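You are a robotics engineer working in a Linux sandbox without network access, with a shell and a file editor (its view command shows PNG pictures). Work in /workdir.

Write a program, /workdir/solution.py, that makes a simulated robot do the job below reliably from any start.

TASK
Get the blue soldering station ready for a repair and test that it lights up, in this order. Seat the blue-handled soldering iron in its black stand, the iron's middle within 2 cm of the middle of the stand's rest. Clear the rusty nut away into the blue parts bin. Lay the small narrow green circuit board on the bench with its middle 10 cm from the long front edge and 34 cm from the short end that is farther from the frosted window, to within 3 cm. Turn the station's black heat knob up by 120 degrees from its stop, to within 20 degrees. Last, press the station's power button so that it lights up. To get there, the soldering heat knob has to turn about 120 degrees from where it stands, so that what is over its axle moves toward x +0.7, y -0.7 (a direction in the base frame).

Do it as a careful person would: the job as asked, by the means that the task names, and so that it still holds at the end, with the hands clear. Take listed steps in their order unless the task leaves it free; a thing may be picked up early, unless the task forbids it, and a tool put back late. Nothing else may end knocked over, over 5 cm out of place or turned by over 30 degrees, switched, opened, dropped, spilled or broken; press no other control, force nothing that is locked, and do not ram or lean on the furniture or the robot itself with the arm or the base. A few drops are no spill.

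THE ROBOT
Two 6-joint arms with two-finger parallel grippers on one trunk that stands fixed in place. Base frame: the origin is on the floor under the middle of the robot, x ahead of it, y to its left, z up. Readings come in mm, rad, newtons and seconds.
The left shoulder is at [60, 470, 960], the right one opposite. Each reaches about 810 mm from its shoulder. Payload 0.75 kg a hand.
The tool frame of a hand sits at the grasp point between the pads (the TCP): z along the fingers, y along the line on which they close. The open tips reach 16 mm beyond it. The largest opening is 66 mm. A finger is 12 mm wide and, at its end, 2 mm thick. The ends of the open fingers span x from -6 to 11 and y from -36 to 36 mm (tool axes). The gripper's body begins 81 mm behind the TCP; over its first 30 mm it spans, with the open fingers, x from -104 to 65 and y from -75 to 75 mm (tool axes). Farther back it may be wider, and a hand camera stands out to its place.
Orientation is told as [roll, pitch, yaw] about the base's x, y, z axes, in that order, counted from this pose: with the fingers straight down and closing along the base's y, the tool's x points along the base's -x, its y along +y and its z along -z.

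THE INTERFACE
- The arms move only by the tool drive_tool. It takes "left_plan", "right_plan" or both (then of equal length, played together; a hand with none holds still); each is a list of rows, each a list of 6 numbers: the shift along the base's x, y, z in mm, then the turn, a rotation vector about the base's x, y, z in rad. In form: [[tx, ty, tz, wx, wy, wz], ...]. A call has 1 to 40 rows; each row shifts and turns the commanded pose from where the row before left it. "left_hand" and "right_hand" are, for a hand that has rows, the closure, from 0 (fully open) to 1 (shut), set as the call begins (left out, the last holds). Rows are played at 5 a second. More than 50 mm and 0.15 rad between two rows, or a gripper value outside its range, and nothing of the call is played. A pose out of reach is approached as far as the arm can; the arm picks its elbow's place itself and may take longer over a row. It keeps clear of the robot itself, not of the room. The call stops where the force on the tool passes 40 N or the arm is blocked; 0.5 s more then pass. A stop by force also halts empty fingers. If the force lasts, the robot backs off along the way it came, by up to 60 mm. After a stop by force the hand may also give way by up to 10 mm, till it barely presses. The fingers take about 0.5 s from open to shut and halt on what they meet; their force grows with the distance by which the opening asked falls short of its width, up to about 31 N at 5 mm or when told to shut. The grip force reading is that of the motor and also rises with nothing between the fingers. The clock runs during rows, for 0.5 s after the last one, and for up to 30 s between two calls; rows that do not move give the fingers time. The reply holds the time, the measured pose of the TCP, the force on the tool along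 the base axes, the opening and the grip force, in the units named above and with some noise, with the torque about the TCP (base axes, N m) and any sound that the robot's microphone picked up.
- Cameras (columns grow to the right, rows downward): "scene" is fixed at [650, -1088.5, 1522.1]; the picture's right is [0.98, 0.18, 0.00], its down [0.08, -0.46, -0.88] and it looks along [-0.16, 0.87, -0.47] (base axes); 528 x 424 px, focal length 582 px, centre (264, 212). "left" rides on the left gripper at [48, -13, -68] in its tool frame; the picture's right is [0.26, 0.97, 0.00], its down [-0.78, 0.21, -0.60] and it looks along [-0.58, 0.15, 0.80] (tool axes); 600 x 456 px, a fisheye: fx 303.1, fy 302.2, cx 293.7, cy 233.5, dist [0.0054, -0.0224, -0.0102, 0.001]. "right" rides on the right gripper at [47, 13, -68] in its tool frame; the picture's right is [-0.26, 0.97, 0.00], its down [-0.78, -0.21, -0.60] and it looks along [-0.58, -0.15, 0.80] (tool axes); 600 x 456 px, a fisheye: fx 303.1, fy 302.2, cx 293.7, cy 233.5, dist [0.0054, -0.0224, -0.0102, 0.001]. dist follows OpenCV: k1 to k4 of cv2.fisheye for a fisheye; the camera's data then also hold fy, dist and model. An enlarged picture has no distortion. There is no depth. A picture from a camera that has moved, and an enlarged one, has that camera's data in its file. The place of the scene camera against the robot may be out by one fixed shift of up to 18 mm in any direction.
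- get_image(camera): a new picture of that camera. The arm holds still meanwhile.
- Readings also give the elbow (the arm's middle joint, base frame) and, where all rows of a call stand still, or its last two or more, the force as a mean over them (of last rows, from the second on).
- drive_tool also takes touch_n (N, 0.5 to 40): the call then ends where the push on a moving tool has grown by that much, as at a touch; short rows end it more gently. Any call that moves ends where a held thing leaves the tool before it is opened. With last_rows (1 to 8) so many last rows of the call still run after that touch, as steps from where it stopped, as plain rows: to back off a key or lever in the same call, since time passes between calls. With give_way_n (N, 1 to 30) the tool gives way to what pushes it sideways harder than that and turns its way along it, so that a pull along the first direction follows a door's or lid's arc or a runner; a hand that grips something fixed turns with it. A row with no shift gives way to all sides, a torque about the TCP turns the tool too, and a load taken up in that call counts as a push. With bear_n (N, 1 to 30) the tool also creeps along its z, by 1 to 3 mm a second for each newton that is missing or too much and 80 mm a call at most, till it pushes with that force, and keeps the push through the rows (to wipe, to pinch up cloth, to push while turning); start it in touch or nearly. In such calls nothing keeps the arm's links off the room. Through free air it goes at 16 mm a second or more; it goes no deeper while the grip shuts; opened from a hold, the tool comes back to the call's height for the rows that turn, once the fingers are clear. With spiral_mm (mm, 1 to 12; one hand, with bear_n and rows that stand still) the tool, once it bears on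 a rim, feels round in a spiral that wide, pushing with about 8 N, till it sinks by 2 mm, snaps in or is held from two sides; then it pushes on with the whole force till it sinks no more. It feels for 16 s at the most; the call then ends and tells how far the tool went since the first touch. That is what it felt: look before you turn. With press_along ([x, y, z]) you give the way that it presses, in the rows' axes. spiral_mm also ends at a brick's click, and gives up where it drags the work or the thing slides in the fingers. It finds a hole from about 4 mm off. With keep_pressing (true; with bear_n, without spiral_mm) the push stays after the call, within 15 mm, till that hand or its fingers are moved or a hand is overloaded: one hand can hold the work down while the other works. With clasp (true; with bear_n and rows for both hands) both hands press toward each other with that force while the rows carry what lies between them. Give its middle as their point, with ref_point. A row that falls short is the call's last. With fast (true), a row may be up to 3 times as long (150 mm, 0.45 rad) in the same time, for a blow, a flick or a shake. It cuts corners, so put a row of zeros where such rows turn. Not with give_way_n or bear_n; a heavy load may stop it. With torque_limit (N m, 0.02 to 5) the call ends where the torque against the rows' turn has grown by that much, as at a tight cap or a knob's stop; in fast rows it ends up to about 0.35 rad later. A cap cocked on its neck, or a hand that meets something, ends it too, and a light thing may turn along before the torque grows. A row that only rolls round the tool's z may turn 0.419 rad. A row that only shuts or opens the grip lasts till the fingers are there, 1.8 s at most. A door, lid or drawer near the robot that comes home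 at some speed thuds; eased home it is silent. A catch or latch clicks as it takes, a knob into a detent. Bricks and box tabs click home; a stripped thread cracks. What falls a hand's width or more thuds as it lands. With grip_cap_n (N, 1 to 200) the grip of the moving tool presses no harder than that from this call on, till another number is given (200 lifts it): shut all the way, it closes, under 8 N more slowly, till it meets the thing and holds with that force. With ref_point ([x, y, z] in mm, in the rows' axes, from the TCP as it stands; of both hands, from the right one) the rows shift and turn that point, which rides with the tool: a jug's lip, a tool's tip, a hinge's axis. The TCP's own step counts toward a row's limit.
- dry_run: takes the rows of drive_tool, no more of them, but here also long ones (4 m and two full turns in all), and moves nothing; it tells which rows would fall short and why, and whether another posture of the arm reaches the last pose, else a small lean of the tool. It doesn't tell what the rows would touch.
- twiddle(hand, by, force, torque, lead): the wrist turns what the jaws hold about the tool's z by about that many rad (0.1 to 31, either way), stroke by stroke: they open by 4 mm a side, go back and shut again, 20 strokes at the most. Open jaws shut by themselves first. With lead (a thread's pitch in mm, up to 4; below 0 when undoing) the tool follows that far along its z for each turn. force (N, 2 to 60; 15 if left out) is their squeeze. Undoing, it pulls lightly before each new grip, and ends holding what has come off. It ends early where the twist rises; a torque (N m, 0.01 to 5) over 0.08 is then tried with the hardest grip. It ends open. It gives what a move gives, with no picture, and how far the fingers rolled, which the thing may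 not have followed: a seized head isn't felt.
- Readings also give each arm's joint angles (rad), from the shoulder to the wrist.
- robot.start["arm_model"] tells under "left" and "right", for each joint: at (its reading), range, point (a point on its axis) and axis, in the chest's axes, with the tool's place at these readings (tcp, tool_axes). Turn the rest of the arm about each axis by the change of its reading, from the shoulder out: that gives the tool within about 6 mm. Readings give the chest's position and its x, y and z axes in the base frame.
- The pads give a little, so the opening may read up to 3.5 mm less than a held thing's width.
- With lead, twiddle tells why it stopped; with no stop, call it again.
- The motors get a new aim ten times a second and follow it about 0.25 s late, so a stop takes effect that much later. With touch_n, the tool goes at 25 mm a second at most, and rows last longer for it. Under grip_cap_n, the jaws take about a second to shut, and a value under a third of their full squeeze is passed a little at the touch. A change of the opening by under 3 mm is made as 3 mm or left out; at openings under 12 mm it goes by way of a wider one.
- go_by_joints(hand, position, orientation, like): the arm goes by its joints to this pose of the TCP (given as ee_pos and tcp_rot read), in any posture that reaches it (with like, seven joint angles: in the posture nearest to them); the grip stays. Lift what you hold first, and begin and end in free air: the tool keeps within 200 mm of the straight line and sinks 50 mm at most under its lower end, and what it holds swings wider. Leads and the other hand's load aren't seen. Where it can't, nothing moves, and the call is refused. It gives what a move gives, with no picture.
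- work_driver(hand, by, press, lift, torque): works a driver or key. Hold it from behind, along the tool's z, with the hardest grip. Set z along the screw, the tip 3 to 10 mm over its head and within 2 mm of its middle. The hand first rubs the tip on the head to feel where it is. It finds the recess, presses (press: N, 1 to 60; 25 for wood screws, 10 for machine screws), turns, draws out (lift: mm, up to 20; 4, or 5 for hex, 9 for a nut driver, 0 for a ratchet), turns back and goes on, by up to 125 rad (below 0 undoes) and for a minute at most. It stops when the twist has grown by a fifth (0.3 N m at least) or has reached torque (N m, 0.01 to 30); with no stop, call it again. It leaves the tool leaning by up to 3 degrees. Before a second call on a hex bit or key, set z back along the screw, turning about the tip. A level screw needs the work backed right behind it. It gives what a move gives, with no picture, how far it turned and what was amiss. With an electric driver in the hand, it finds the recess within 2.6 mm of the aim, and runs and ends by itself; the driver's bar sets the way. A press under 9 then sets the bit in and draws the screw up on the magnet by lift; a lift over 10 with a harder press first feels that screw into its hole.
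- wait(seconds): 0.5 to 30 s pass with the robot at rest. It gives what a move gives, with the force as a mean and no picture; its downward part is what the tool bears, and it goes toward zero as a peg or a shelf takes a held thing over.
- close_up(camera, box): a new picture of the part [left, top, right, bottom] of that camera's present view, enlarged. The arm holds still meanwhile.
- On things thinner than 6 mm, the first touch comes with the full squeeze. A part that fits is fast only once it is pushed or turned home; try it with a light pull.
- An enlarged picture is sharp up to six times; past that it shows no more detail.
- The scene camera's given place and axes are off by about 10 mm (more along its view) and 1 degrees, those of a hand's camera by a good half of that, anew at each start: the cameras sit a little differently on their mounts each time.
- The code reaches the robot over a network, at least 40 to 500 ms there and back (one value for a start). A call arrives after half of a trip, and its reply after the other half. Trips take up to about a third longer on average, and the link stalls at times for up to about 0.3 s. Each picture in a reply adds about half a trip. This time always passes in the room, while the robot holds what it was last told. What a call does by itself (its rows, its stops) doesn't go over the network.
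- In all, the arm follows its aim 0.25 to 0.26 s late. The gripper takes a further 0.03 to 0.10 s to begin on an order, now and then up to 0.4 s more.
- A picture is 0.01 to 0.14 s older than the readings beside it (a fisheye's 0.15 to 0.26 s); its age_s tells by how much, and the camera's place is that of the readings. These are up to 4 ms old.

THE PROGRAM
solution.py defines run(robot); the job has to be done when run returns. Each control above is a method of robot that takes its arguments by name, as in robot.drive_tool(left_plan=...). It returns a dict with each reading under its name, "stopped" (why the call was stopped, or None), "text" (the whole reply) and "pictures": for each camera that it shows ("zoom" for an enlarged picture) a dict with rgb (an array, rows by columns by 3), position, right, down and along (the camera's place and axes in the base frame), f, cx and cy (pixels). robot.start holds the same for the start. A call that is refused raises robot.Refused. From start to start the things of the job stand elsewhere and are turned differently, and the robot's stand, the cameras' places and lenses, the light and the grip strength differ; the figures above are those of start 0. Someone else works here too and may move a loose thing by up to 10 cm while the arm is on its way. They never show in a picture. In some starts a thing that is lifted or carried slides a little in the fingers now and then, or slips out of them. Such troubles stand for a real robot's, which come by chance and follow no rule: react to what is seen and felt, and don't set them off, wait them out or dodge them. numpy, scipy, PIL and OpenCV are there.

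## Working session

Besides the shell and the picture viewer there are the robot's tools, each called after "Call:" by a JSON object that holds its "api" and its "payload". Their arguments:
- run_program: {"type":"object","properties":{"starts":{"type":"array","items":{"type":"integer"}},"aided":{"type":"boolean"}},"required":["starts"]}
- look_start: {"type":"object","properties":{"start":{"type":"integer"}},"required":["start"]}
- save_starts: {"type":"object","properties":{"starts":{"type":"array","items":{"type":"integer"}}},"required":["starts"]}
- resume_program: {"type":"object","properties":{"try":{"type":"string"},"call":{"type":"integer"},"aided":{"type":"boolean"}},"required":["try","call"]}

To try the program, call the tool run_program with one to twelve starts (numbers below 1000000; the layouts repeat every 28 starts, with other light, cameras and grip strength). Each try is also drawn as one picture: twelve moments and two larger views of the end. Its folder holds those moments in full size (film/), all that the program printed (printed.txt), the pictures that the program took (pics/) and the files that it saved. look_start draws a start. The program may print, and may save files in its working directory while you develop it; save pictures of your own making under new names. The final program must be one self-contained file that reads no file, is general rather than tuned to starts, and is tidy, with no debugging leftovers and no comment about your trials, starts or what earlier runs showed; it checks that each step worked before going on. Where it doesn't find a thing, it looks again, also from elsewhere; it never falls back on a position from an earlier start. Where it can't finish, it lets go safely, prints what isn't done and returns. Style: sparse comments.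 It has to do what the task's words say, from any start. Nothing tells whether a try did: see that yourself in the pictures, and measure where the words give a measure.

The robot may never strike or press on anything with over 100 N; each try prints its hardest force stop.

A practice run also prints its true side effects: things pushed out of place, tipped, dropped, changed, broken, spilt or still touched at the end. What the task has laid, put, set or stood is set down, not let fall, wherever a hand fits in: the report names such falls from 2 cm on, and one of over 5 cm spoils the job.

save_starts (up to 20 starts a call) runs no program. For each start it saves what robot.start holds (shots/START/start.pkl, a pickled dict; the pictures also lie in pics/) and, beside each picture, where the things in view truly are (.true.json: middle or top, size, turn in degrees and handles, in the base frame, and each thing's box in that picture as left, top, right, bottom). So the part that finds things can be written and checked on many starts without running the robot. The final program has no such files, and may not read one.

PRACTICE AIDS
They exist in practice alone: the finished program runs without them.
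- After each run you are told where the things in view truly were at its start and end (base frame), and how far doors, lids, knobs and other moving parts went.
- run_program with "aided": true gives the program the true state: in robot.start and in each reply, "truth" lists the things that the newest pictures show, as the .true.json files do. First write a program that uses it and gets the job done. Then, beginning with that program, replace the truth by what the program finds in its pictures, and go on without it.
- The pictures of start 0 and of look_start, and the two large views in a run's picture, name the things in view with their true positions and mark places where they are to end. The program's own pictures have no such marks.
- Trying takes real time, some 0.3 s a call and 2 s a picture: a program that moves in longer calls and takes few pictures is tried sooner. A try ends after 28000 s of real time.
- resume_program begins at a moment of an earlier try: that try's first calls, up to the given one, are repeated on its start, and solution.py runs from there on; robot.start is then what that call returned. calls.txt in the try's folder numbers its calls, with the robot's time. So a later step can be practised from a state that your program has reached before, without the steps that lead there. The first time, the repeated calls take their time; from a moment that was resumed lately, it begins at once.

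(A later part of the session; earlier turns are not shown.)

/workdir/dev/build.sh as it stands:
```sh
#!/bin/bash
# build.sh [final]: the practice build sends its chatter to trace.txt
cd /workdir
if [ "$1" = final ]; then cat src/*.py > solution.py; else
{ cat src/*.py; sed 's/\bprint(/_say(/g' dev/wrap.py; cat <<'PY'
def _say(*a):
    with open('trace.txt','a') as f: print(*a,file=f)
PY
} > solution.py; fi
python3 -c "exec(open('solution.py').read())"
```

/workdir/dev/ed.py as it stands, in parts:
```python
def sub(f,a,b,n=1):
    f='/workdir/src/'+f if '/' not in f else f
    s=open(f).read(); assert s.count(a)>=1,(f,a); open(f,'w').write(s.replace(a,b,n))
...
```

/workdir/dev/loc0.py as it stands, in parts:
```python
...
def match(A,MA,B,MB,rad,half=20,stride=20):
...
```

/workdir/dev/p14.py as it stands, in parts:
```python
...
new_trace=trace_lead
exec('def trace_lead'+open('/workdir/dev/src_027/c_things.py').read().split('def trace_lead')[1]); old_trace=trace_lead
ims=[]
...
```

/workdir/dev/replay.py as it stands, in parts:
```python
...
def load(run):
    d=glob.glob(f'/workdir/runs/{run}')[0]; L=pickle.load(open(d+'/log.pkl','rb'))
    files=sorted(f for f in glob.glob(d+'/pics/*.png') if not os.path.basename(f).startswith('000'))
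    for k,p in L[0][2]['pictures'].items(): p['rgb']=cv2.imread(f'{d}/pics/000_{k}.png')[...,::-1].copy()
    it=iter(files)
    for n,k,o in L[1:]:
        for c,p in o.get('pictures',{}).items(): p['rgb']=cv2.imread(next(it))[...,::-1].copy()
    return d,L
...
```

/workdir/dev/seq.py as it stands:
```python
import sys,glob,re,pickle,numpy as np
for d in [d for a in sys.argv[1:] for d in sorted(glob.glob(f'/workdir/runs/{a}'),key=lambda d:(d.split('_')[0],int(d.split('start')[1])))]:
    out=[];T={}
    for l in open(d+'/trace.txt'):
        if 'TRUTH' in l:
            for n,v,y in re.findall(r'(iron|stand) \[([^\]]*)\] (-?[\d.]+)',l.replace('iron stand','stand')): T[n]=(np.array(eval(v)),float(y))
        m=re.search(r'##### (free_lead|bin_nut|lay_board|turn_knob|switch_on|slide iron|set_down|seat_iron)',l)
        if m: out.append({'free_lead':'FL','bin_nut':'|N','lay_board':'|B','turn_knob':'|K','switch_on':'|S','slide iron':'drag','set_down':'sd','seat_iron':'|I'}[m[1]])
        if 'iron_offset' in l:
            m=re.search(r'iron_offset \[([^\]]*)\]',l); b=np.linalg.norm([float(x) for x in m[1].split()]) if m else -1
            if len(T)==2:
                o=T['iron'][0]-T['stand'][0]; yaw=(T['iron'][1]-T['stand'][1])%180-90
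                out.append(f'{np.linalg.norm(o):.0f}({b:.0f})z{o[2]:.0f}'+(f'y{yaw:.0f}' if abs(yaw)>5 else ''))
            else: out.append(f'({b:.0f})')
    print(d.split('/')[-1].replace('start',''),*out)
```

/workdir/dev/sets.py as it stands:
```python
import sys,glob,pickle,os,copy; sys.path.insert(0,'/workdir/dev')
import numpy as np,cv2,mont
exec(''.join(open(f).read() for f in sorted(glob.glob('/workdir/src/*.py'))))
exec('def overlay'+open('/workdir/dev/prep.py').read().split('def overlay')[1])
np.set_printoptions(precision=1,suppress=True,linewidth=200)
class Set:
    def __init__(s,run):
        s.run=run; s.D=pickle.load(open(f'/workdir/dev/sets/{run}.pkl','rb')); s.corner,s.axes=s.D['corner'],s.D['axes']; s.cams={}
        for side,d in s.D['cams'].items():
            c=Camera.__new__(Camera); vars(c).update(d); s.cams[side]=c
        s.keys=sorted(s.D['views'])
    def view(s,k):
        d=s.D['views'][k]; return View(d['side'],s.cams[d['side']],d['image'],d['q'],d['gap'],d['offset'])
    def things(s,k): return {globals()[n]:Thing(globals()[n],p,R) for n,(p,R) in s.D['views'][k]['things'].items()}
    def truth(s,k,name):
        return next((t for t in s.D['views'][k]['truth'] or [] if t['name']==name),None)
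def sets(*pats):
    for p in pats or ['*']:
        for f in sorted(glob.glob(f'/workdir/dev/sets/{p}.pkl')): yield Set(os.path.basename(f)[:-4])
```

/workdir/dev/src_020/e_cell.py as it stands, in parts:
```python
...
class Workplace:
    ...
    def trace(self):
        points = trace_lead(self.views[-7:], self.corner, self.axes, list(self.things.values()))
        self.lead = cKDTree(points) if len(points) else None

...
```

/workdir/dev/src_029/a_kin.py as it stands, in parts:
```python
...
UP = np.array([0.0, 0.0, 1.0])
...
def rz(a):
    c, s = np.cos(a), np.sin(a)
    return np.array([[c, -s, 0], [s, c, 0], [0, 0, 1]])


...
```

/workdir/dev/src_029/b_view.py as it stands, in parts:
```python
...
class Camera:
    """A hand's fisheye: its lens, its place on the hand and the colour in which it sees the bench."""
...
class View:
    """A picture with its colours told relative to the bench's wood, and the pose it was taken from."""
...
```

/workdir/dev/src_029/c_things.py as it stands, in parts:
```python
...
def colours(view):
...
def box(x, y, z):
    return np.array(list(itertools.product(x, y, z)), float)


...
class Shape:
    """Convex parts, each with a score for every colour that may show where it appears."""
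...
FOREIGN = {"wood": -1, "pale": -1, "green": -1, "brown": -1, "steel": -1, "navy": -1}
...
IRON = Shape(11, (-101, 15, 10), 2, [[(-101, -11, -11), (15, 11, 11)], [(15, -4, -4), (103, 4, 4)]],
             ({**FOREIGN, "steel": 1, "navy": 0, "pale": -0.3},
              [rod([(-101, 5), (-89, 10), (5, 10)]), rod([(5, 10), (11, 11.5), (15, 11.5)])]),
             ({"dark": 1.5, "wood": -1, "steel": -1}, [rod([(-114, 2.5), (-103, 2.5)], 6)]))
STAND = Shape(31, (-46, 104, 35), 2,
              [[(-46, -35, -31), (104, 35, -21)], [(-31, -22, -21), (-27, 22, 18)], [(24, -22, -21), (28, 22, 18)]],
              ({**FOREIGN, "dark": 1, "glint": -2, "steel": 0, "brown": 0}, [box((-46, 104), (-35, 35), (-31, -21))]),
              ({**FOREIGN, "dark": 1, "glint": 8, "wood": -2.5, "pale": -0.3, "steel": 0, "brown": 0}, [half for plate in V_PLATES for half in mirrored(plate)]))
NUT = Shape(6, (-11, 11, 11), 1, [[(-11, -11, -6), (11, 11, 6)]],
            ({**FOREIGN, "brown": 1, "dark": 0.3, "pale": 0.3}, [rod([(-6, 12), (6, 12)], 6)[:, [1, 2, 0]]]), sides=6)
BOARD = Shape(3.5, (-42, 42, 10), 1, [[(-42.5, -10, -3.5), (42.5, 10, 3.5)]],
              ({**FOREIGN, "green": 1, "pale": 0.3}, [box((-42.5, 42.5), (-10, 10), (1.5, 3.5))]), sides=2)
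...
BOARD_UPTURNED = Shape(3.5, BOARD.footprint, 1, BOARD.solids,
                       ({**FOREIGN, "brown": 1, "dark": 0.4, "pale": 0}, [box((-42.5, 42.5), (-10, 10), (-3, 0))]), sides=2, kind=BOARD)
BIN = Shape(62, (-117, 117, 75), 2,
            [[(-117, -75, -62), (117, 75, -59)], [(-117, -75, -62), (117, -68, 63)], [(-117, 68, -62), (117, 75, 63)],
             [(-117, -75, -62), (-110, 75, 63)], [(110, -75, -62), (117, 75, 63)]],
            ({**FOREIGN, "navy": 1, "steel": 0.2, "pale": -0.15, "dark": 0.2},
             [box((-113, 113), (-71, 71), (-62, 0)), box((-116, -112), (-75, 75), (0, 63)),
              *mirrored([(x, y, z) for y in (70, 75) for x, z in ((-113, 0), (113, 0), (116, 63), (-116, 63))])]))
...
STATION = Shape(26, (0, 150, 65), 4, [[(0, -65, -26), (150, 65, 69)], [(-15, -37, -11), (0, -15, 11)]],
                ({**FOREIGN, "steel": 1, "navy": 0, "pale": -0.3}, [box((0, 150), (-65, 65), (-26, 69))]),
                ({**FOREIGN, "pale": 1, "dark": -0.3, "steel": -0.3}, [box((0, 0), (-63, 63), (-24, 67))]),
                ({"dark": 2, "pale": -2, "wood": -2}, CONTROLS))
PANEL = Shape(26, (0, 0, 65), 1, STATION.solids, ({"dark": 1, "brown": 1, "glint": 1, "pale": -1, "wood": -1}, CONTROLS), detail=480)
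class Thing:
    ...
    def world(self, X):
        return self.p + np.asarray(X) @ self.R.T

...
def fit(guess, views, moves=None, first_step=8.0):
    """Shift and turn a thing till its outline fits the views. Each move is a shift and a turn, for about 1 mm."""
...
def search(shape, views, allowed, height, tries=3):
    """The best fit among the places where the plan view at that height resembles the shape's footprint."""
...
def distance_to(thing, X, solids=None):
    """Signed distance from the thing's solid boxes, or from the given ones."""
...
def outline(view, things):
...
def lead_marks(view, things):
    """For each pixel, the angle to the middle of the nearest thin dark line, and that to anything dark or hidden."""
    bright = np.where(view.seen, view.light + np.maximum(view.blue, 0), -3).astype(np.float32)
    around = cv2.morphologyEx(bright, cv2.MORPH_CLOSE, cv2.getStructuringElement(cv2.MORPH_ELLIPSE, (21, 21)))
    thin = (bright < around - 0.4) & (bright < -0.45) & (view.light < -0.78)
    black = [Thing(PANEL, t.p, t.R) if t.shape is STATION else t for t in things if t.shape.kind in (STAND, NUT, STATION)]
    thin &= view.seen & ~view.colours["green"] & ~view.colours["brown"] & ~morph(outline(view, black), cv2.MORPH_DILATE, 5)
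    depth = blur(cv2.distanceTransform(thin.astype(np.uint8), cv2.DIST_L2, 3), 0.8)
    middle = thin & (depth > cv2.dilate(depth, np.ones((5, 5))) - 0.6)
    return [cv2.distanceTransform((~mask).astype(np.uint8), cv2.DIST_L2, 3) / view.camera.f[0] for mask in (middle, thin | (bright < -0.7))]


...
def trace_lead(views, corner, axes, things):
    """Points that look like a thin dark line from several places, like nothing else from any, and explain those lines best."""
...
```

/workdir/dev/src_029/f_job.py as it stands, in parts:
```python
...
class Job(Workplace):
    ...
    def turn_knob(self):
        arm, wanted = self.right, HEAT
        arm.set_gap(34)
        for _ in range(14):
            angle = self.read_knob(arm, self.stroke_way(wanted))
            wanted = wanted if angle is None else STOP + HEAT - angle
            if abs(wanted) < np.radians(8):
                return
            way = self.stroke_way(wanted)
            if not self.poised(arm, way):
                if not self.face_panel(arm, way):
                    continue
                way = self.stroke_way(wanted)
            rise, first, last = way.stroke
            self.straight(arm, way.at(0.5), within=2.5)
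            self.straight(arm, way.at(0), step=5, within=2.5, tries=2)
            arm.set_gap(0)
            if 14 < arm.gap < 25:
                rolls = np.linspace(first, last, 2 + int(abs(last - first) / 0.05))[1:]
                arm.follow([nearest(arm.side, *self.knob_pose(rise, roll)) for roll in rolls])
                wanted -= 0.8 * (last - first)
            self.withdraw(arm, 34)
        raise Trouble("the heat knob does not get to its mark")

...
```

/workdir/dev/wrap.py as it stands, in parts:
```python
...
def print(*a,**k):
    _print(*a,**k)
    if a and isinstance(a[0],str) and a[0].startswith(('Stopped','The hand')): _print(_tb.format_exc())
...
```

View /workdir/dev/a.png

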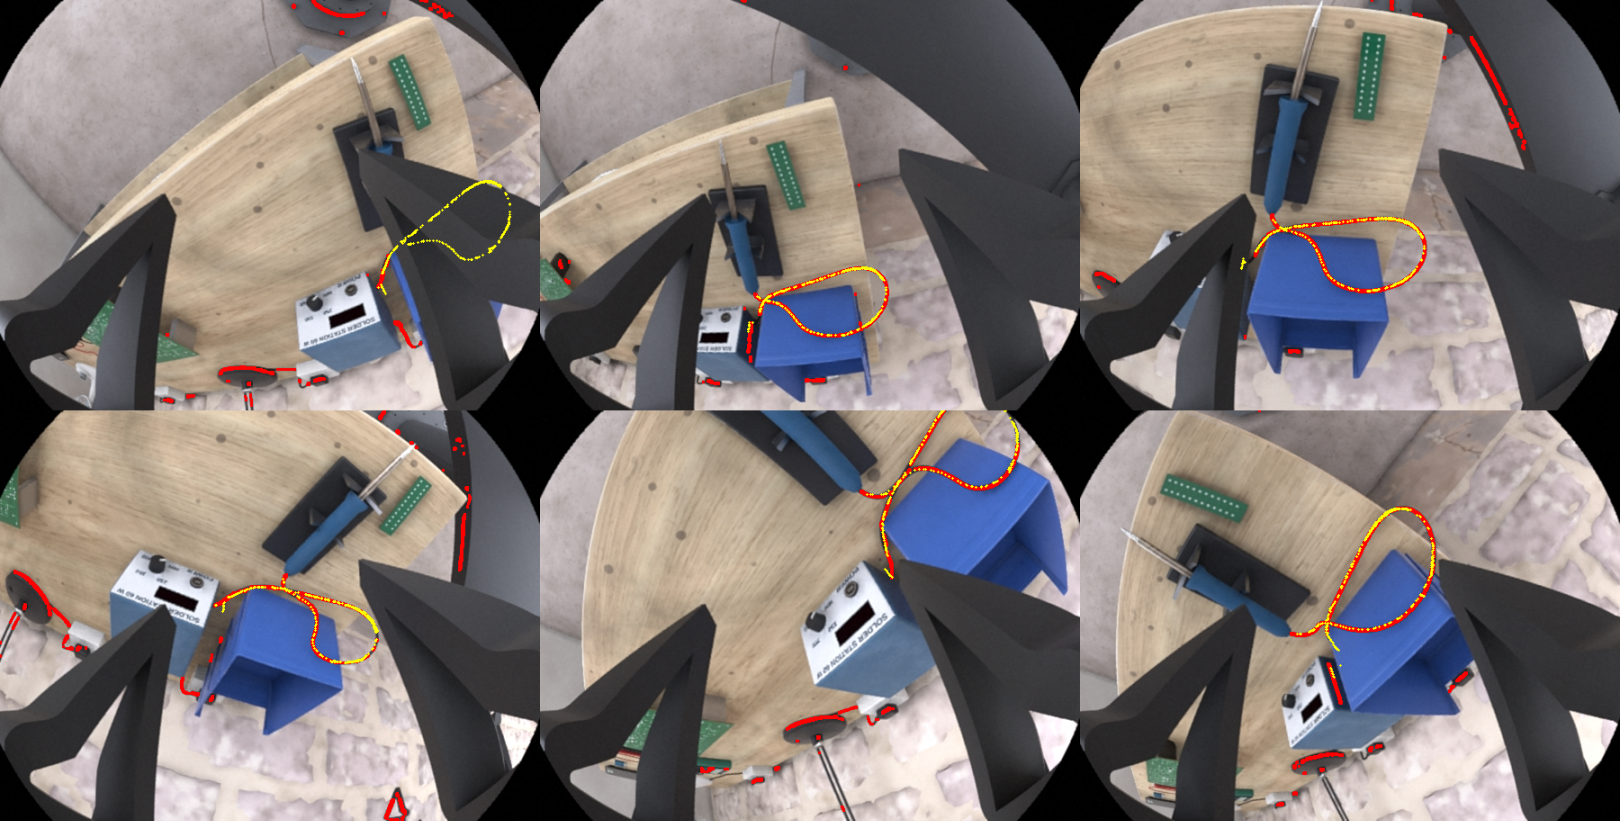

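```bash
cd /workdir && python3 - <<'E'
import sys; sys.path.insert(0,'dev')
from ed import *
sub('c_things.py','''    black = [Thing(PANEL, t.p, t.R) if t.shape is STATION else t for t in things if t.shape.kind in (STAND, NUT, STATION)]''',
'''    black = [Thing(PANEL, t.p, t.R) if t.shape is STATION else t for t in things if t.shape not in (IRON, BOARD, BIN)]''')
E
cat > dev/p20.py <<'E'
exec(open('/workdir/dev/sets.py').read())
D=pickle.load(open('/tmp/b1013.pkl','rb')); corner,axes,cam=D.pop('W'); C=Camera.__new__(Camera); vars(C).update(cam)
for a,(V,T) in D.items():
    if a<170: continue
    V=[View('right',C,*v) for v in V]; T={globals()[n].kind:Thing(globals()[n],p,R) for p,R,n in T}
    for form in (BOARD,BOARD_UPTURNED):
        g=Thing(form,T[BOARD].p,T[BOARD].R); f=fit(g,V); s=search(form,V,lambda X:np.linalg.norm((X-g.p)[...,:2],axis=-1)<160,7)
        print(a,form is BOARD,'fit q %.2f'%f.quality,(f.p-corner)@axes,'search',s and ('q %.2f'%s.quality,(s.p-corner)@axes),'single',['%.2f/%.1f'%((t:=fit(f,[v])).quality,t.seen) for v in V])
    T[BOARD]=max(f,s or f,key=lambda t:t.score)
    X=trace_lead(V,corner,axes,list(T.values())); bd=T[BOARD]
    print('  near',distance_to(bd,X*[1,1,0]+bd.p[2]*UP).min())
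    v=V[2]; m=outline(v,[bd]); print({k:round(float(c[m].mean()),2) for k,c in v.colours.items()})
E
python3 dev/p20.py
```

```text
177 True fit q 0.19 [ 87.1 -44.4   3.5] search ('q 0.27', array([-15.7,  59.3,   3.5])) single ['0.30/1.0', '0.30/1.0', '0.00/0.0', '0.21/0.9', '0.00/0.0', '0.30/1.0']
177 False fit q 0.51 [45.3 16.   3.5] search ('q 0.51', array([46.5, 15.8,  3.5])) single ['0.49/1.0', '0.54/1.0', '0.62/0.8', '0.42/1.0', '0.00/0.0', '0.50/1.0']
  near 160.40788159689748
{'glint': 0.0, 'wood': 0.09, 'green': 0.0, 'brown': 0.54, 'steel': 0.0, 'navy': 0.0, 'dark': 0.36, 'pale': 0.01}
202 True fit q 0.20 [ 28.1 -53.8   3.5] search ('q 0.27', array([-15.7,  57. ,   3.5])) single ['0.21/1.0', '0.30/1.0', '0.25/0.1', '0.00/0.7', '0.00/0.0', '0.29/0.6']
202 False fit q 0.49 [28.8 39.3  3.5] search ('q 0.49', array([28.3, 39.3,  3.5])) single ['0.44/1.0', '0.54/1.0', '0.57/1.0', '0.34/1.0', '0.00/0.0', '0.56/1.0']
  near 145.65349724839606
{'glint': 0.0, 'wood': 0.11, 'green': 0.0, 'brown': 0.53, 'steel': 0.0, 'navy': 0.0, 'dark': 0.36, 'pale': 0.01}
226 True fit q 0.25 [125.3 -45.6   3.5] search ('q 0.27', array([-15.7,  57. ,   3.5])) single ['0.30/1.0', '0.30/1.0', '0.00/0.0', '0.23/0.8', '0.00/0.0', '0.30/1.0']
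226 False fit q 0.51 [52.  23.1  3.5] search ('q 0.51', array([51.5, 22.6,  3.5])) single ['0.48/1.0', '0.53/1.0', '0.62/0.9', '0.44/1.0', '0.00/0.0', '0.51/1.0']
  near 151.99399961741216
{'glint': 0.0, 'wood': 0.09, 'green': 0.0, 'brown': 0.54, 'steel': 0.0, 'navy': 0.0, 'dark': 0.35, 'pale': 0.01}
```

```bash
cd /workdir && cat > dev/p21.py <<'E'
exec(open('/workdir/dev/sets.py').read())
D=pickle.load(open('/tmp/b1013.pkl','rb')); corner,axes,cam=D.pop('W'); C=Camera.__new__(Camera); vars(C).update(cam)
def mk(*layers): return Shape(3.5, BOARD.footprint, 1, BOARD.solids,*layers,sides=2,kind=BOARD)
plate=[box((-42.5, 42.5), (-10, 10), (-3.5, -2))]
F={'old':BOARD_UPTURNED,
 'thin':mk(({**FOREIGN,"brown":1,"dark":0.4,"pale":0},plate)),
 'strip':mk(({**FOREIGN,"brown":1,"dark":0.1,"pale":0},plate),({**FOREIGN,"brown":0.8,"dark":0.8},[box((-36,36),(-5.5,5.5),(0,2))])),
 'chips':mk(({**FOREIGN,"brown":1,"dark":0.1,"pale":0},plate),({**FOREIGN,"brown":0.6,"dark":1},[box((x-3,x+3),(-6,6),(-2,3)) for x in np.linspace(-33,33,6)])),
}
for a,(V,T) in D.items():
    if a<170: continue
    V=[View('right',C,*v) for v in V]; T={globals()[n].kind:Thing(globals()[n],p,R) for p,R,n in T}
    for name,form in F.items():
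        g=Thing(form,T[BOARD].p,T[BOARD].R); f=fit(g,V)
        st=fit(Thing(form,T[STAND].world([60,0,0])*[1,1,0]+903.5*UP,T[STAND].R@rz(0.1)),V)
        print(a,name,'fit q %.2f'%f.quality,(f.p-corner)@axes,'single',['%.2f'%(t:=fit(f,[v])).quality for v in V],'on stand %.2f'%st.quality)
E
python3 dev/p21.py
```

```text
177 old fit q 0.51 [45.3 16.   3.5] single ['0.49', '0.54', '0.62', '0.42', '0.00', '0.50'] on stand 0.05
177 thin fit q 0.55 [46.3 16.   3.5] single ['0.54', '0.59', '0.63', '0.47', '0.00', '0.53'] on stand 0.05
177 strip fit q 0.61 [45.3 17.   3.5] single ['0.60', '0.64', '0.68', '0.58', '0.00', '0.60'] on stand 0.09
177 chips fit q 0.69 [45.8 17.   3.5] single ['0.71', '0.71', '0.78', '0.59', '0.00', '0.71'] on stand 0.11
202 old fit q 0.49 [28.8 39.3  3.5] single ['0.44', '0.54', '0.57', '0.34', '0.00', '0.56'] on stand 0.04
202 thin fit q 0.53 [28.3 39.8  3.5] single ['0.51', '0.56', '0.61', '0.40', '0.00', '0.59'] on stand 0.04
202 strip fit q 0.60 [28.3 40.3  3.5] single ['0.57', '0.63', '0.65', '0.52', '0.00', '0.65'] on stand 0.12
202 chips fit q 0.35 [25.6  1.9  3.5] single ['0.23', '0.14', '0.71', '0.48', '0.00', '0.34'] on stand 0.12
226 old fit q 0.51 [52.  23.1  3.5] single ['0.48', '0.53', '0.62', '0.44', '0.00', '0.51'] on stand 0.04
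226 thin fit q 0.55 [52.  23.6  3.5] single ['0.54', '0.57', '0.63', '0.48', '0.00', '0.54'] on stand 0.03
226 strip fit q 0.61 [52.  23.6  3.5] single ['0.59', '0.63', '0.68', '0.60', '0.00', '0.60'] on stand 0.13
226 chips fit q 0.69 [52.1 24.6  3.5] single ['0.69', '0.69', '0.78', '0.63', '0.00', '0.71'] on stand 0.12
```

```bash
cd /workdir && python3 - <<'E'
import sys; sys.path.insert(0,'dev')
from ed import *
sub('c_things.py','''                       ({**FOREIGN, "brown": 1, "dark": 0.4, "pale": 0}, [box((-42.5, 42.5), (-10, 10), (-3, 0))]), sides=2, kind=BOARD)''',
'''                       ({**FOREIGN, "brown": 1, "dark": 0.1, "pale": 0}, [box((-42.5, 42.5), (-10, 10), (-3.5, -2))]),
                       ({**FOREIGN, "brown": 0.8, "dark": 0.8}, [box((-36, 36), (-5.5, 5.5), (0, 2))]), sides=2, kind=BOARD)''')
E
python3 dev/p20.py | grep "False\|near" | cut -c1-200
cat > dev/p22.py <<'E'
import glob,pickle,re,sys,numpy as np
for d in sorted(sum((glob.glob(f'/workdir/runs/{p}') for p in sys.argv[1:]),[])):
    L=pickle.load(open(d+'/log.pkl','rb')); out=[]
    for l in open(d+'/trace.txt'):
        m=re.match(r'(\d+) pointer (\S+)',l)
        if m:
            t=next((t for t in L[int(m[1])][2].get('truth',[]) if 'heat knob' in t['name']),None)
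            tv=t and [v for k,v in t.items() if k in('angle','value','turned_to','at','open','q','joint')]
            if not out and d.endswith(('113',)): print(t)
            out.append(f"{'None' if m[2]=='None' else round(float(m[2])+120)}({tv})")
    print(d[-13:],*out)
E
python3 dev/p22.py '029*113'
```

```text
177 False fit q 0.61 [45.3 17.   3.5] search ('q 0.61', array([45.5, 16.8,  3.5])) single ['0.60/1.0', '0.64/1.0', '0.68/0.8', '0.58/1.0', '0.00/0.0', '0.60/1.0']
  near 159.6380166773573
202 False fit q 0.60 [28.3 40.3  3.5] search ('q 0.60', array([28.3, 40.3,  3.5])) single ['0.57/1.0', '0.63/1.0', '0.65/1.0', '0.52/1.0', '0.00/0.0', '0.65/1.0']
  near 144.61582316163293
226 False fit q 0.61 [52.  23.6  3.5] search ('q 0.61', array([51.6, 24. ,  3.5])) single ['0.59/1.0', '0.63/1.0', '0.68/0.9', '0.60/1.0', '0.00/0.0', '0.60/1.0']
  near 151.5016318931497
{'name': 'soldering heat knob', 'centre': [671.0, -73.0, 926.0], 'handles': [[670.0, -74.0, 926.0]], 'moves': 'turns', 'axis': [0.71, 0.71, 0.0], 'pivot': [676.0, -68.0, 926.0], 'now': 0.0, 'shut_open': [0.0, 240.0]}
/029_start113 1([]) 53([]) 105([]) 125([])
```

```bash
cd /workdir && sed -i "s/tv=t and .*/tv=t and round(t['now'])/; /if not out and/d" dev/p22.py && python3 dev/p22.py '029*' '031*' '028*'
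```

```text
/028_start104 5(0) 75(82) 130(127) 121(118)
/028_start112 0(0) 40(36) 70(69) 101(99) 116(117)
/028_start114 2(0) 39(40) 81(78) 118(115)
/028_start115 5(0) 84(83) 119(118)
/028_start119 2(0) 90(85) 113(115)
/028_start120 -4(0) 25(28) 52(50) 98(91) 113(110)
/028_start122 -4(0) 64(62) 118(116)
/028_start125 2(0) 51(50) 90(87) 114(114)
/028_start127 5(0) 81(80) 120(118)
/028_start129 1(0) 36(37) 62(64) 90(90) 114(117)
/028_start130
/028_start134 -1(0) 70(67) 117(116)
/029_start113 1(0) 53(52) 105(107) 125(122)
/029_start116 6(0) 62(63) 119(119)
/029_start121 2(0) 77(78) 120(120)
/029_start126 1(0) 70(68) 115(117)
/029_start128 4(0) 72(73) 121(121)
/029_start130 1(0) 19(17) 41(38) 62(60) 101(92) 116(112)
/029_start131 4(0) 56(54) 100(100) 119(120)
/029_start137 3(0) 66(71) 125(124)
/029_start139 5(0) 87(83) 115(115)
/029_start140 0(0) 36(35) 70(68) 104(103) 120(118)
/029_start142 0(0) 43(43) 86(79) 112(111) 119(119)
/029_start145 1(0) 74(73) 119(118)
031_start1013 2(0) 79(80) 121(120)
031_start1020 -3(0) 34(35) 72(70) 111(106) 120(114)
031_start1021 5(0) 38(38) 76(73) 107(105) 120(118)
031_start1023 7(0) 79(77) 119(118)
031_start1025 1(0) 37(37) 72(71) 98(98) 116(119)
031_start1027 3(0) 45(45) 91(89) 119(118)
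031_start1028 2(0) 84(82) 118(117)
031_start1029 -3(0) 49(48) 95(94) 119(119)
031_start1030 -4(0) 65(62) 118(116)
031_start1032 4(0) 79(79) 120(119)
031_start1034 7(0) 75(76) 121(120)
031_start1041 3(0) 80(80) 118(118)
```

```bash
cd /workdir && python3 - <<'E'
import sys; sys.path.insert(0,'dev')
from ed import *
sub('f_job.py','if abs(wanted) < np.radians(8):','if abs(wanted) < np.radians(6):')
E
dev/build.sh
grep -h -o "STOP .*" runs/0{25,26,27,28,29,31}_*/trace.txt | sed 's/[0-9.-]\+/N/g' | cut -c1-110 | sort | uniq -c | sort -rn | head; grep -l "STOP.*\(left the\|slipped\|no longer\)" runs/0{25,26,27,28,29,31}_*/trace.txt
```

```text
     24 STOP stopped in row N (right hand): the force on the tool passed its limit at N N (the readings are from after
     18 STOP stopped in row N (left hand): the force on the tool passed its limit at N N (the readings are from after 
     11 STOP stopped in row N (right hand): the held thing left the tool; the commanded pose is now the measured one [
      3 STOP stopped in row N (left hand): the held thing left the tool; the commanded pose is now the measured one [[
runs/025_start64/trace.txt
runs/025_start76/trace.txt
runs/026_start62/trace.txt
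runs/026_start72/trace.txt
runs/027_start118/trace.txt
runs/027_start83/trace.txt
runs/028_start119/trace.txt
runs/029_start128/trace.txt
runs/029_start139/trace.txt
runs/031_start1023/trace.txt
```

Call:
{"api": "run_program", "payload": {"starts": [1100,1101,1102,1103,1104,1105,1106,1107,1108,1109,1110,1111], "aided": true}}

```text
start 1100: the program ran to its end; ended at 676 s after 291 calls; force stops 3, the hardest at 40 N; side effects: none; picture: runs/032_start1100/film.png
truly, at the start (base frame, mm): soldering iron middle [597.0, -289.0, 911.0], turned -45.0 degrees; iron stand top [469.0, -54.0, 931.0], turned 153.0 degrees; rusty nut middle [470.0, 132.0, 906.0], turned -177.0 degrees; salvage bin middle [616.0, 204.0, 962.0], turned 134.0 degrees; green circuit board middle [402.0, 36.0, 903.0], turned 45.0 degrees; soldering heat knob middle [706.0, -38.0, 926.0], turned to 0.0 degrees (shut 0.0, open 240.0); soldering station power button middle [668.0, 9.0, 926.0], slid to -0.0 (shut 0.0, open 2.0)
truly, at the end (base frame, mm): soldering iron middle [462.0, -65.0, 936.0], turned -118.0 degrees; iron stand top [466.0, -59.0, 931.0], turned 152.0 degrees; rusty nut middle [649.0, 171.0, 910.0], turned -145.0 degrees; salvage bin middle [616.0, 204.0, 963.0], turned 134.0 degrees; green circuit board middle [603.0, -192.0, 903.0], turned 45.0 degrees; soldering heat knob middle [703.0, -40.0, 926.0], turned to 118.9 degrees (shut 0.0, open 240.0); soldering iron stand middle [452.0, -85.0, 924.0], turned 152.0 degrees
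truly, parts that move: soldering heat knob turns from 0 (shut) to 240 (open) degrees: 0 at the start, 0 to 118.9 on the way, 118.9 at the end; soldering station power button slides from 0 (shut) to 2 (open) mm: -0 at the start, -0 to 0.7 on the way, -0 at the end; left test bench drawer slides from 0 (shut) to 415 (open) mm: 0 at the start, 0 to 0 on the way, 0 at the end

start 1101: the program ran to its end; ended at 582 s after 247 calls; force stops 0; side effects: none; picture: runs/032_start1101/film.png
truly, at the start (base frame, mm): soldering iron middle [666.0, -244.0, 911.0], turned -45.0 degrees; iron stand top [388.0, -196.0, 931.0], turned -29.0 degrees; rusty nut middle [392.0, -62.0, 906.0], turned 122.0 degrees; salvage bin middle [566.0, 113.0, 962.0], turned 135.0 degrees; green circuit board middle [311.0, -35.0, 903.0], turned 45.0 degrees; soldering heat knob middle [635.0, -109.0, 926.0], turned to 0.0 degrees (shut 0.0, open 240.0); soldering station power button middle [597.0, -62.0, 926.0], slid to -0.0 (shut 0.0, open 2.0)
truly, at the end (base frame, mm): soldering iron middle [383.0, -209.0, 936.0], turned -117.0 degrees; iron stand top [388.0, -197.0, 931.0], turned -29.0 degrees; rusty nut middle [596.0, 84.0, 910.0], turned 159.0 degrees; salvage bin middle [565.0, 112.0, 963.0], turned 135.0 degrees; green circuit board middle [539.0, -259.0, 903.0], turned 44.0 degrees; soldering heat knob middle [636.0, -109.0, 926.0], turned to 122.6 degrees (shut 0.0, open 240.0); soldering station power button middle [598.0, -63.0, 926.0], slid to -0.0 (shut 0.0, open 2.0); soldering iron stand middle [403.0, -171.0, 924.0], turned -29.0 degrees
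truly, parts that move: soldering heat knob turns from 0 (shut) to 240 (open) degrees: 0 at the start, 0 to 122.6 on the way, 122.6 at the end; soldering station power button slides from 0 (shut) to 2 (open) mm: -0 at the start, -0 to 0.7 on the way, -0 at the end; left test bench drawer slides from 0 (shut) to 415 (open) mm: 0 at the start, 0 to 0 on the way, 0 at the end

start 1102: the program ran to its end; ended at 529 s after 220 calls; force stops 0; side effects: none; picture: runs/032_start1102/film.png
truly, at the start (base frame, mm): soldering iron middle [622.0, -118.0, 912.0], turned -45.0 degrees; iron stand top [449.0, -104.0, 931.0], turned 122.0 degrees; rusty nut middle [377.0, -2.0, 906.0], turned 33.0 degrees; salvage bin middle [550.0, 146.0, 962.0], turned -51.0 degrees; green circuit board middle [335.0, 7.0, 903.0], turned 45.0 degrees; soldering heat knob middle [635.0, -108.0, 926.0], turned to -0.0 degrees (shut 0.0, open 240.0); soldering station power button middle [597.0, -62.0, 926.0], slid to -0.0 (shut 0.0, open 2.0)
truly, at the end (base frame, mm): soldering iron middle [439.0, -110.0, 936.0], turned -148.0 degrees; iron stand top [446.0, -106.0, 931.0], turned 122.0 degrees; rusty nut middle [590.0, 127.0, 910.0], turned 9.0 degrees; salvage bin middle [550.0, 146.0, 963.0], turned -51.0 degrees; green circuit board middle [537.0, -259.0, 903.0], turned 45.0 degrees; soldering heat knob middle [635.0, -108.0, 926.0], turned to 120.9 degrees (shut 0.0, open 240.0); soldering station power button middle [597.0, -62.0, 926.0], slid to -0.0 (shut 0.0, open 2.0); soldering iron stand middle [420.0, -122.0, 924.0], turned 122.0 degrees
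truly, parts that move: soldering heat knob turns from 0 (shut) to 240 (open) degrees: -0 at the start, -0 to 120.9 on the way, 120.9 at the end; soldering station power button slides from 0 (shut) to 2 (open) mm: -0 at the start, -0 to 0.8 on the way, -0 at the end; left test bench drawer slides from 0 (shut) to 415 (open) mm: 0 at the start, 0 to 0 on the way, 0 at the end

start 1103: the program ran to its end; ended at 678 s after 282 calls; force stops 3, the hardest at 40 N; side effects: none; picture: runs/032_start1103/film.png
truly, at the start (base frame, mm): soldering iron middle [589.0, -178.0, 911.0], turned -45.0 degrees; iron stand top [507.0, -32.0, 931.0], turned 132.0 degrees; rusty nut middle [392.0, 37.0, 906.0], turned -134.0 degrees; salvage bin middle [592.0, 175.0, 962.0], turned 136.0 degrees; green circuit board middle [346.0, -73.0, 903.0], turned 45.0 degrees; soldering heat knob middle [671.0, -73.0, 926.0], turned to 0.0 degrees (shut 0.0, open 240.0); soldering station power button middle [632.0, -27.0, 926.0], slid to -0.0 (shut 0.0, open 2.0); soldering iron lead middle [472.0, -44.0, 910.0]; soldering iron stand middle [485.0, -52.0, 924.0], turned 132.0 degrees
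truly, at the end (base frame, mm): soldering iron middle [492.0, -62.0, 942.0], turned -132.0 degrees; iron stand top [494.0, -54.0, 931.0], turned 127.0 degrees; rusty nut middle [626.0, 137.0, 910.0], turned -147.0 degrees; salvage bin middle [592.0, 175.0, 963.0], turned 136.0 degrees; green circuit board middle [573.0, -223.0, 903.0], turned 15.0 degrees; soldering heat knob middle [671.0, -73.0, 926.0], turned to 116.3 degrees (shut 0.0, open 240.0); soldering station power button middle [632.0, -27.0, 926.0], slid to -0.0 (shut 0.0, open 2.0); soldering iron stand middle [470.0, -72.0, 924.0], turned 127.0 degrees
truly, parts that move: soldering heat knob turns from 0 (shut) to 240 (open) degrees: 0 at the start, 0 to 116.3 on the way, 116.3 at the end; soldering station power button slides from 0 (shut) to 2 (open) mm: -0 at the start, -0 to 1.5 on the way, -0 at the end; left test bench drawer slides from 0 (shut) to 415 (open) mm: 0 at the start, 0 to 0 on the way, 0 at the end

start 1104: the program ran to its end; ended at 778 s after 331 calls; force stops 2, the hardest at 40 N; side effects: none; picture: runs/032_start1104/film.png
truly, at the start (base frame, mm): soldering iron middle [626.0, -374.0, 911.0], turned -44.0 degrees; iron stand top [529.0, -154.0, 931.0], turned -39.0 degrees; rusty nut middle [422.0, -21.0, 906.0], turned 1.0 degrees; salvage bin middle [607.0, 135.0, 962.0], turned 142.0 degrees; green circuit board middle [361.0, -60.0, 903.0], turned 45.0 degrees; soldering heat knob middle [706.0, -108.0, 926.0], turned to 0.0 degrees (shut 0.0, open 240.0); soldering station power button middle [668.0, -62.0, 926.0], slid to -0.0 (shut 0.0, open 2.0); soldering iron stand middle [548.0, -131.0, 924.0], turned -39.0 degrees; soldering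 iron lead middle [570.0, -152.0, 909.0]
truly, at the end (base frame, mm): soldering iron middle [530.0, -179.0, 938.0], turned -120.0 degrees; iron stand top [534.0, -167.0, 931.0], turned -35.0 degrees; rusty nut middle [640.0, 113.0, 910.0], turned -40.0 degrees; salvage bin middle [607.0, 134.0, 963.0], turned 141.0 degrees; green circuit board middle [607.0, -256.0, 903.0], turned 42.0 degrees; soldering heat knob middle [705.0, -108.0, 926.0], turned to 119.2 degrees (shut 0.0, open 240.0); soldering station power button middle [667.0, -61.0, 926.0], slid to -0.0 (shut 0.0, open 2.0); soldering iron stand middle [551.0, -143.0, 924.0], turned -35.0 degrees
truly, parts that move: soldering heat knob turns from 0 (shut) to 240 (open) degrees: 0 at the start, 0 to 119.2 on the way, 119.2 at the end; soldering station power button slides from 0 (shut) to 2 (open) mm: -0 at the start, -0 to 0.6 on the way, -0 at the end; left test bench drawer slides from 0 (shut) to 415 (open) mm: 0 at the start, 0 to 0 on the way, 0 at the end

start 1105: the program ran to its end; ended at 530 s after 227 calls; force stops 0; side effects: none; picture: runs/032_start1105/film.png
truly, at the start (base frame, mm): soldering iron middle [585.0, -314.0, 911.0], turned -45.0 degrees; iron stand top [513.0, -73.0, 931.0], turned 11.0 degrees; rusty nut middle [299.0, -26.0, 906.0], turned 44.0 degrees; salvage bin middle [601.0, 148.0, 962.0], turned 135.0 degrees; green circuit board middle [407.0, 15.0, 903.0], turned 45.0 degrees; soldering heat knob middle [671.0, -73.0, 926.0], turned to 0.0 degrees (shut 0.0, open 240.0); soldering station power button middle [632.0, -27.0, 926.0], slid to -0.0 (shut 0.0, open 2.0); soldering iron lead middle [493.0, -115.0, 907.0]; soldering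 iron stand middle [507.0, -43.0, 924.0], turned 11.0 degrees
truly, at the end (base frame, mm): soldering iron middle [518.0, -84.0, 936.0], turned -77.0 degrees; iron stand top [514.0, -72.0, 931.0], turned 11.0 degrees; rusty nut middle [639.0, 119.0, 910.0], turned -35.0 degrees; salvage bin middle [601.0, 148.0, 963.0], turned 135.0 degrees; green circuit board middle [569.0, -224.0, 903.0], turned 45.0 degrees; soldering heat knob middle [669.0, -73.0, 926.0], turned to 116.1 degrees (shut 0.0, open 240.0); soldering station power button middle [631.0, -26.0, 926.0], slid to -0.0 (shut 0.0, open 2.0)
truly, parts that move: soldering heat knob turns from 0 (shut) to 240 (open) degrees: 0 at the start, 0 to 116.1 on the way, 116.1 at the end; soldering station power button slides from 0 (shut) to 2 (open) mm: -0 at the start, -0 to 1.3 on the way, -0 at the end; left test bench drawer slides from 0 (shut) to 415 (open) mm: 0 at the start, 0 to 0 on the way, 0 at the end

start 1106: the program ran to its end; ended at 532 s after 217 calls; force stops 0; side effects: none; picture: runs/032_start1106/film.png
truly, at the start (base frame, mm): soldering iron middle [563.0, -388.0, 911.0], turned -45.0 degrees; iron stand top [416.0, -136.0, 931.0], turned -60.0 degrees; rusty nut middle [395.0, -45.0, 906.0], turned 89.0 degrees; salvage bin middle [539.0, 126.0, 962.0], turned -37.0 degrees; green circuit board middle [327.0, -14.0, 903.0], turned 45.0 degrees; soldering heat knob middle [635.0, -109.0, 926.0], turned to 0.0 degrees (shut 0.0, open 240.0); soldering station power button middle [597.0, -62.0, 926.0], slid to -0.0 (shut 0.0, open 2.0); soldering iron stand middle [442.0, -121.0, 924.0], turned -60.0 degrees; soldering iron lead middle [470.0,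 -164.0, 904.0]
truly, at the end (base frame, mm): soldering iron middle [406.0, -141.0, 936.0], turned -152.0 degrees; iron stand top [416.0, -136.0, 931.0], turned -60.0 degrees; rusty nut middle [579.0, 97.0, 910.0], turned 111.0 degrees; salvage bin middle [539.0, 126.0, 963.0], turned -37.0 degrees; green circuit board middle [539.0, -259.0, 903.0], turned 15.0 degrees; soldering heat knob middle [635.0, -108.0, 926.0], turned to 116.7 degrees (shut 0.0, open 240.0); soldering station power button middle [597.0, -62.0, 926.0], slid to -0.0 (shut 0.0, open 2.0); soldering iron stand middle [442.0, -121.0, 924.0], turned -60.0 degrees; soldering iron lead middle [482.0, -81.0, 922.0]
truly, parts that move: soldering heat knob turns from 0 (shut) to 240 (open) degrees: 0 at the start, 0 to 116.7 on the way, 116.7 at the end; soldering station power button slides from 0 (shut) to 2 (open) mm: -0 at the start, -0 to 0.6 on the way, -0 at the end

start 1107: the program ran to its end; ended at 511 s after 222 calls; force stops 0; side effects: none; picture: runs/032_start1107/film.png
truly, at the start (base frame, mm): soldering iron middle [507.0, -388.0, 911.0], turned -45.0 degrees; iron stand top [401.0, -183.0, 931.0], turned -132.0 degrees; rusty nut middle [409.0, -100.0, 906.0], turned 125.0 degrees; salvage bin middle [566.0, 42.0, 962.0], turned 135.0 degrees; green circuit board middle [359.0, -98.0, 903.0], turned 45.0 degrees; soldering heat knob middle [635.0, -179.0, 926.0], turned to 0.0 degrees (shut 0.0, open 240.0); soldering station power button middle [597.0, -133.0, 926.0], slid to -0.0 (shut 0.0, open 2.0); soldering iron stand middle [424.0, -203.0, 924.0], turned -132.0 degrees; soldering iron lead middle [427.0, -207.0, 907.0]
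truly, at the end (base frame, mm): soldering iron middle [413.0, -189.0, 936.0], turned -42.0 degrees; iron stand top [406.0, -185.0, 931.0], turned -134.0 degrees; rusty nut middle [601.0, 13.0, 910.0], turned 122.0 degrees; salvage bin middle [565.0, 41.0, 963.0], turned 135.0 degrees; green circuit board middle [540.0, -324.0, 903.0], turned 45.0 degrees; soldering heat knob middle [635.0, -180.0, 926.0], turned to 115.8 degrees (shut 0.0, open 240.0); soldering station power button middle [597.0, -133.0, 926.0], slid to -0.0 (shut 0.0, open 2.0); soldering iron stand middle [428.0, -206.0, 924.0], turned -134.0 degrees; soldering iron lead middle [409.0, -163.0, 921.0]
truly, parts that move: soldering heat knob turns from 0 (shut) to 240 (open) degrees: 0 at the start, 0 to 115.8 on the way, 115.8 at the end; soldering station power button slides from 0 (shut) to 2 (open) mm: -0 at the start, -0 to 0.9 on the way, -0 at the end; left test bench drawer slides from 0 (shut) to 415 (open) mm: 0 at the start, 0 to 0 on the way, 0 at the end

start 1108: the program ran to its end; ended at 571 s after 254 calls; force stops 1, the hardest at 40 N; side effects: none; picture: runs/032_start1108/film.png
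truly, at the start (base frame, mm): soldering iron middle [530.0, -343.0, 911.0], turned -45.0 degrees; iron stand top [400.0, -141.0, 931.0], turned 139.0 degrees; rusty nut middle [457.0, -61.0, 906.0], turned 38.0 degrees; salvage bin middle [566.0, 113.0, 962.0], turned 135.0 degrees; green circuit board middle [383.0, -57.0, 903.0], turned 45.0 degrees; soldering heat knob middle [635.0, -109.0, 926.0], turned to 0.0 degrees (shut 0.0, open 240.0); soldering station power button middle [597.0, -62.0, 926.0], slid to -0.0 (shut 0.0, open 2.0)
truly, at the end (base frame, mm): soldering iron middle [392.0, -151.0, 936.0], turned -130.0 degrees; iron stand top [397.0, -145.0, 931.0], turned 139.0 degrees; rusty nut middle [603.0, 81.0, 910.0], turned 97.0 degrees; salvage bin middle [566.0, 113.0, 963.0], turned 135.0 degrees; green circuit board middle [537.0, -260.0, 903.0], turned 45.0 degrees; soldering heat knob middle [639.0, -109.0, 926.0], turned to 121.3 degrees (shut 0.0, open 240.0); soldering station power button middle [599.0, -63.0, 926.0], slid to -0.0 (shut 0.0, open 2.0); soldering iron stand middle [377.0, -168.0, 924.0], turned 139.0 degrees; soldering iron lead middle [454.0, -66.0, 925.0]
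truly, parts that move: soldering heat knob turns from 0 (shut) to 240 (open) degrees: 0 at the start, 0 to 121.3 on the way, 121.3 at the end; soldering station power button slides from 0 (shut) to 2 (open) mm: -0 at the start, -0 to 0.7 on the way, -0 at the end; left test bench drawer slides from 0 (shut) to 415 (open) mm: 0 at the start, 0 to 0 on the way, 0 at the end

start 1109: the program ran to its end; ended at 727 s after 285 calls; force stops 0; side effects: none; picture: runs/032_start1109/film.png
truly, at the start (base frame, mm): soldering iron middle [482.0, -383.0, 911.0], turned -44.0 degrees; iron stand top [490.0, -150.0, 931.0], turned 102.0 degrees; rusty nut middle [407.0, -13.0, 906.0], turned -51.0 degrees; salvage bin middle [566.0, 42.0, 962.0], turned 135.0 degrees; green circuit board middle [338.0, -132.0, 903.0], turned 45.0 degrees; soldering heat knob middle [635.0, -179.0, 926.0], turned to 0.0 degrees (shut 0.0, open 240.0); soldering station power button middle [597.0, -133.0, 926.0], slid to -0.0 (shut 0.0, open 2.0); soldering iron lead middle [407.0, -139.0, 904.0]; soldering iron stand middle [460.0, -156.0, 924.0], turned 102.0 degrees
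truly, at the end (base frame, mm): soldering iron middle [486.0, -177.0, 938.0], turned -4.0 degrees; iron stand top [473.0, -178.0, 931.0], turned 83.0 degrees; rusty nut middle [603.0, 7.0, 910.0], turned -163.0 degrees; salvage bin middle [566.0, 42.0, 963.0], turned 135.0 degrees; green circuit board middle [537.0, -328.0, 903.0], turned 44.0 degrees; soldering heat knob middle [635.0, -179.0, 926.0], turned to 123.9 degrees (shut 0.0, open 240.0); soldering station power button middle [597.0, -132.0, 926.0], slid to -0.0 (shut 0.0, open 2.0); soldering iron stand middle [443.0, -174.0, 924.0], turned 83.0 degrees; soldering iron lead middle [395.0, -85.0, 908.0]
truly, parts that move: soldering heat knob turns from 0 (shut) to 240 (open) degrees: 0 at the start, 0 to 123.9 on the way, 123.9 at the end; soldering station power button slides from 0 (shut) to 2 (open) mm: -0 at the start, -0 to 1.2 on the way, -0 at the end; left test bench drawer slides from 0 (shut) to 415 (open) mm: 0 at the start, 0 to 0 on the way, 0 at the end

start 1110: the program ran to its end; ended at 606 s after 267 calls; force stops 0; side effects: none; picture: runs/032_start1110/film.png
truly, at the start (base frame, mm): soldering iron middle [642.0, -229.0, 911.0], turned -45.0 degrees; iron stand top [459.0, -15.0, 931.0], turned -42.0 degrees; rusty nut middle [434.0, 105.0, 906.0], turned -65.0 degrees; salvage bin middle [636.0, 184.0, 962.0], turned 135.0 degrees; green circuit board middle [348.0, 4.0, 903.0], turned 45.0 degrees; soldering heat knob middle [706.0, -38.0, 926.0], turned to 0.0 degrees (shut 0.0, open 240.0); soldering station power button middle [668.0, 9.0, 926.0], slid to -0.0 (shut 0.0, open 2.0)
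truly, at the end (base frame, mm): soldering iron middle [451.0, -23.0, 937.0], turned -132.0 degrees; iron stand top [459.0, -15.0, 931.0], turned -42.0 degrees; rusty nut middle [673.0, 151.0, 910.0], turned -15.0 degrees; salvage bin middle [636.0, 184.0, 963.0], turned 135.0 degrees; green circuit board middle [607.0, -191.0, 903.0], turned 15.0 degrees; soldering heat knob middle [705.0, -39.0, 926.0], turned to 121.0 degrees (shut 0.0, open 240.0); soldering station power button middle [667.0, 8.0, 926.0], slid to -0.0 (shut 0.0, open 2.0)
truly, parts that move: soldering heat knob turns from 0 (shut) to 240 (open) degrees: 0 at the start, 0 to 121 on the way, 121 at the end; soldering station power button slides from 0 (shut) to 2 (open) mm: -0 at the start, -0 to 1.3 on the way, -0 at the end; left test bench drawer slides from 0 (shut) to 415 (open) mm: 0 at the start, 0 to 0 on the way, 0 at the end

start 1111: the program ran to its end; ended at 650 s after 257 calls; force stops 1, the hardest at 40 N; side effects: none; picture: runs/032_start1111/film.png
truly, at the start (base frame, mm): soldering iron middle [576.0, -301.0, 911.0], turned -44.0 degrees; iron stand top [487.0, -20.0, 931.0], turned -106.0 degrees; rusty nut middle [388.0, 45.0, 906.0], turned 20.0 degrees; salvage bin middle [600.0, 189.0, 962.0], turned 135.0 degrees; green circuit board middle [329.0, -47.0, 903.0], turned 45.0 degrees; soldering heat knob middle [671.0, -73.0, 926.0], turned to 0.0 degrees (shut 0.0, open 240.0); soldering station power button middle [632.0, -27.0, 926.0], slid to -0.0 (shut 0.0, open 2.0)
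truly, at the end (base frame, mm): soldering iron middle [494.0, -17.0, 940.0], turned -8.0 degrees; iron stand top [494.0, -21.0, 931.0], turned -105.0 degrees; rusty nut middle [634.0, 159.0, 910.0], turned 45.0 degrees; salvage bin middle [599.0, 188.0, 963.0], turned 135.0 degrees; green circuit board middle [572.0, -223.0, 903.0], turned 15.0 degrees; soldering heat knob middle [672.0, -74.0, 926.0], turned to 117.6 degrees (shut 0.0, open 240.0); soldering station power button middle [633.0, -28.0, 926.0], slid to -0.0 (shut 0.0, open 2.0)
truly, parts that move: soldering heat knob turns from 0 (shut) to 240 (open) degrees: 0 at the start, 0 to 117.6 on the way, 117.6 at the end; soldering station power button slides from 0 (shut) to 2 (open) mm: -0 at the start, -0 to 0.5 on the way, -0 at the end; left test bench drawer slides from 0 (shut) to 415 (open) mm: 0 at the start, 0 to 0 on the way, 0 at the end
```

```bash
cd /workdir && python3 dev/seq.py '032*' 2>&1 | cut -c1-260; for d in runs/032_*; do echo -n "$(grep -c 'lit True' $d/trace.txt)/$(grep -c 'Stopped' $d/trace.txt)/$(grep -c 'left the tool' $d/trace.txt) "; done; echo; cp -r src dev/src_032; dev/build.sh final && cp solution.py dev/final_033.py; tail -3 solution.py
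```

```text
032_1100 sd 268(266)z-20y72 sd 268(267)z-20y72 |I 9(9)z5 |N 9(9)z5 |B 9(10)z5 |K 9(10)z5 |S 9(10)z5
032_1101 sd 283(281)z-20y74 sd 283(281)z-20y74 |I 13(12)z5 |N 14(13)z5 |B 14(12)z5 |K 14(12)z5 |S 14(12)z5
032_1102 |I 160(157)z-20y-79 9(8)z5 |N 9(9)z5 |B 9(9)z5 |K 9(8)z5 |S 9(8)z5
032_1103 157(156)z-20y-81 sd 157(156)z-20y-81 |I sd 150(150)z-20y-81 14(14)z11y11 |N 14(15)z11y11 |B 14(14)z11y11 |K 14(13)z11y11 |S 14(14)z11y11
032_1104 |I 22(19)z19y-17 FL 21(18)z20y-10 20(19)z17 FL 14(13)z6 |N 14(13)z6 |B 14(14)z6 |K 14(14)z6 |S 14(15)z7
032_1105 sd 252(250)z-20y34 |I 14(11)z5 |N 14(14)z5 |B 16(15)z10y10 |K 14(12)z5 |S 14(12)z5
032_1106 sd 292(289)z-20y-75 |I 12(11)z5 |N 12(10)z5 |B 12(11)z5 |K 12(11)z5 |S 12(11)z5
032_1107 sd 232(231)z-20 |I 9(10)z5 |N 9(10)z5 |B 9(9)z5 |K 9(10)z5 |S 9(10)z5
032_1108 sd 241(239)z-20y86 sd 241(239)z-20y86 |I 9(9)z5 |N 9(9)z5 |B 9(9)z5 |K 9(10)z5 |S 9(9)z5
032_1109 206(204)z-20y-37 |I 15(13)z7 15(13)z7 |N 15(13)z7 15(12)z7 |B 15(13)z7 |K 15(13)z7 |S 15(13)z7
032_1110 sd 282(281)z-20y87 |I 13(15)z6 |N 13(14)z6 |B 13(15)z6 |K 13(16)z6 |S 13(14)z6
032_1111 sd 295(293)z-20y-28 sd 295(293)z-20y-28 |I 10(10)z6 |N 10(11)z6 |B 10(11)z6 |K 10(10)z6 |S 10(10)z9y7
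1/0/0 1/0/0 1/0/0 1/0/2 1/0/0 1/0/0 1/0/0 1/0/0 1/0/0 1/0/0 1/0/0 1/0/0 
        job.clear_off()
    except Exception as trouble:
        print(f"The hand is not clear: {trouble}.")
```

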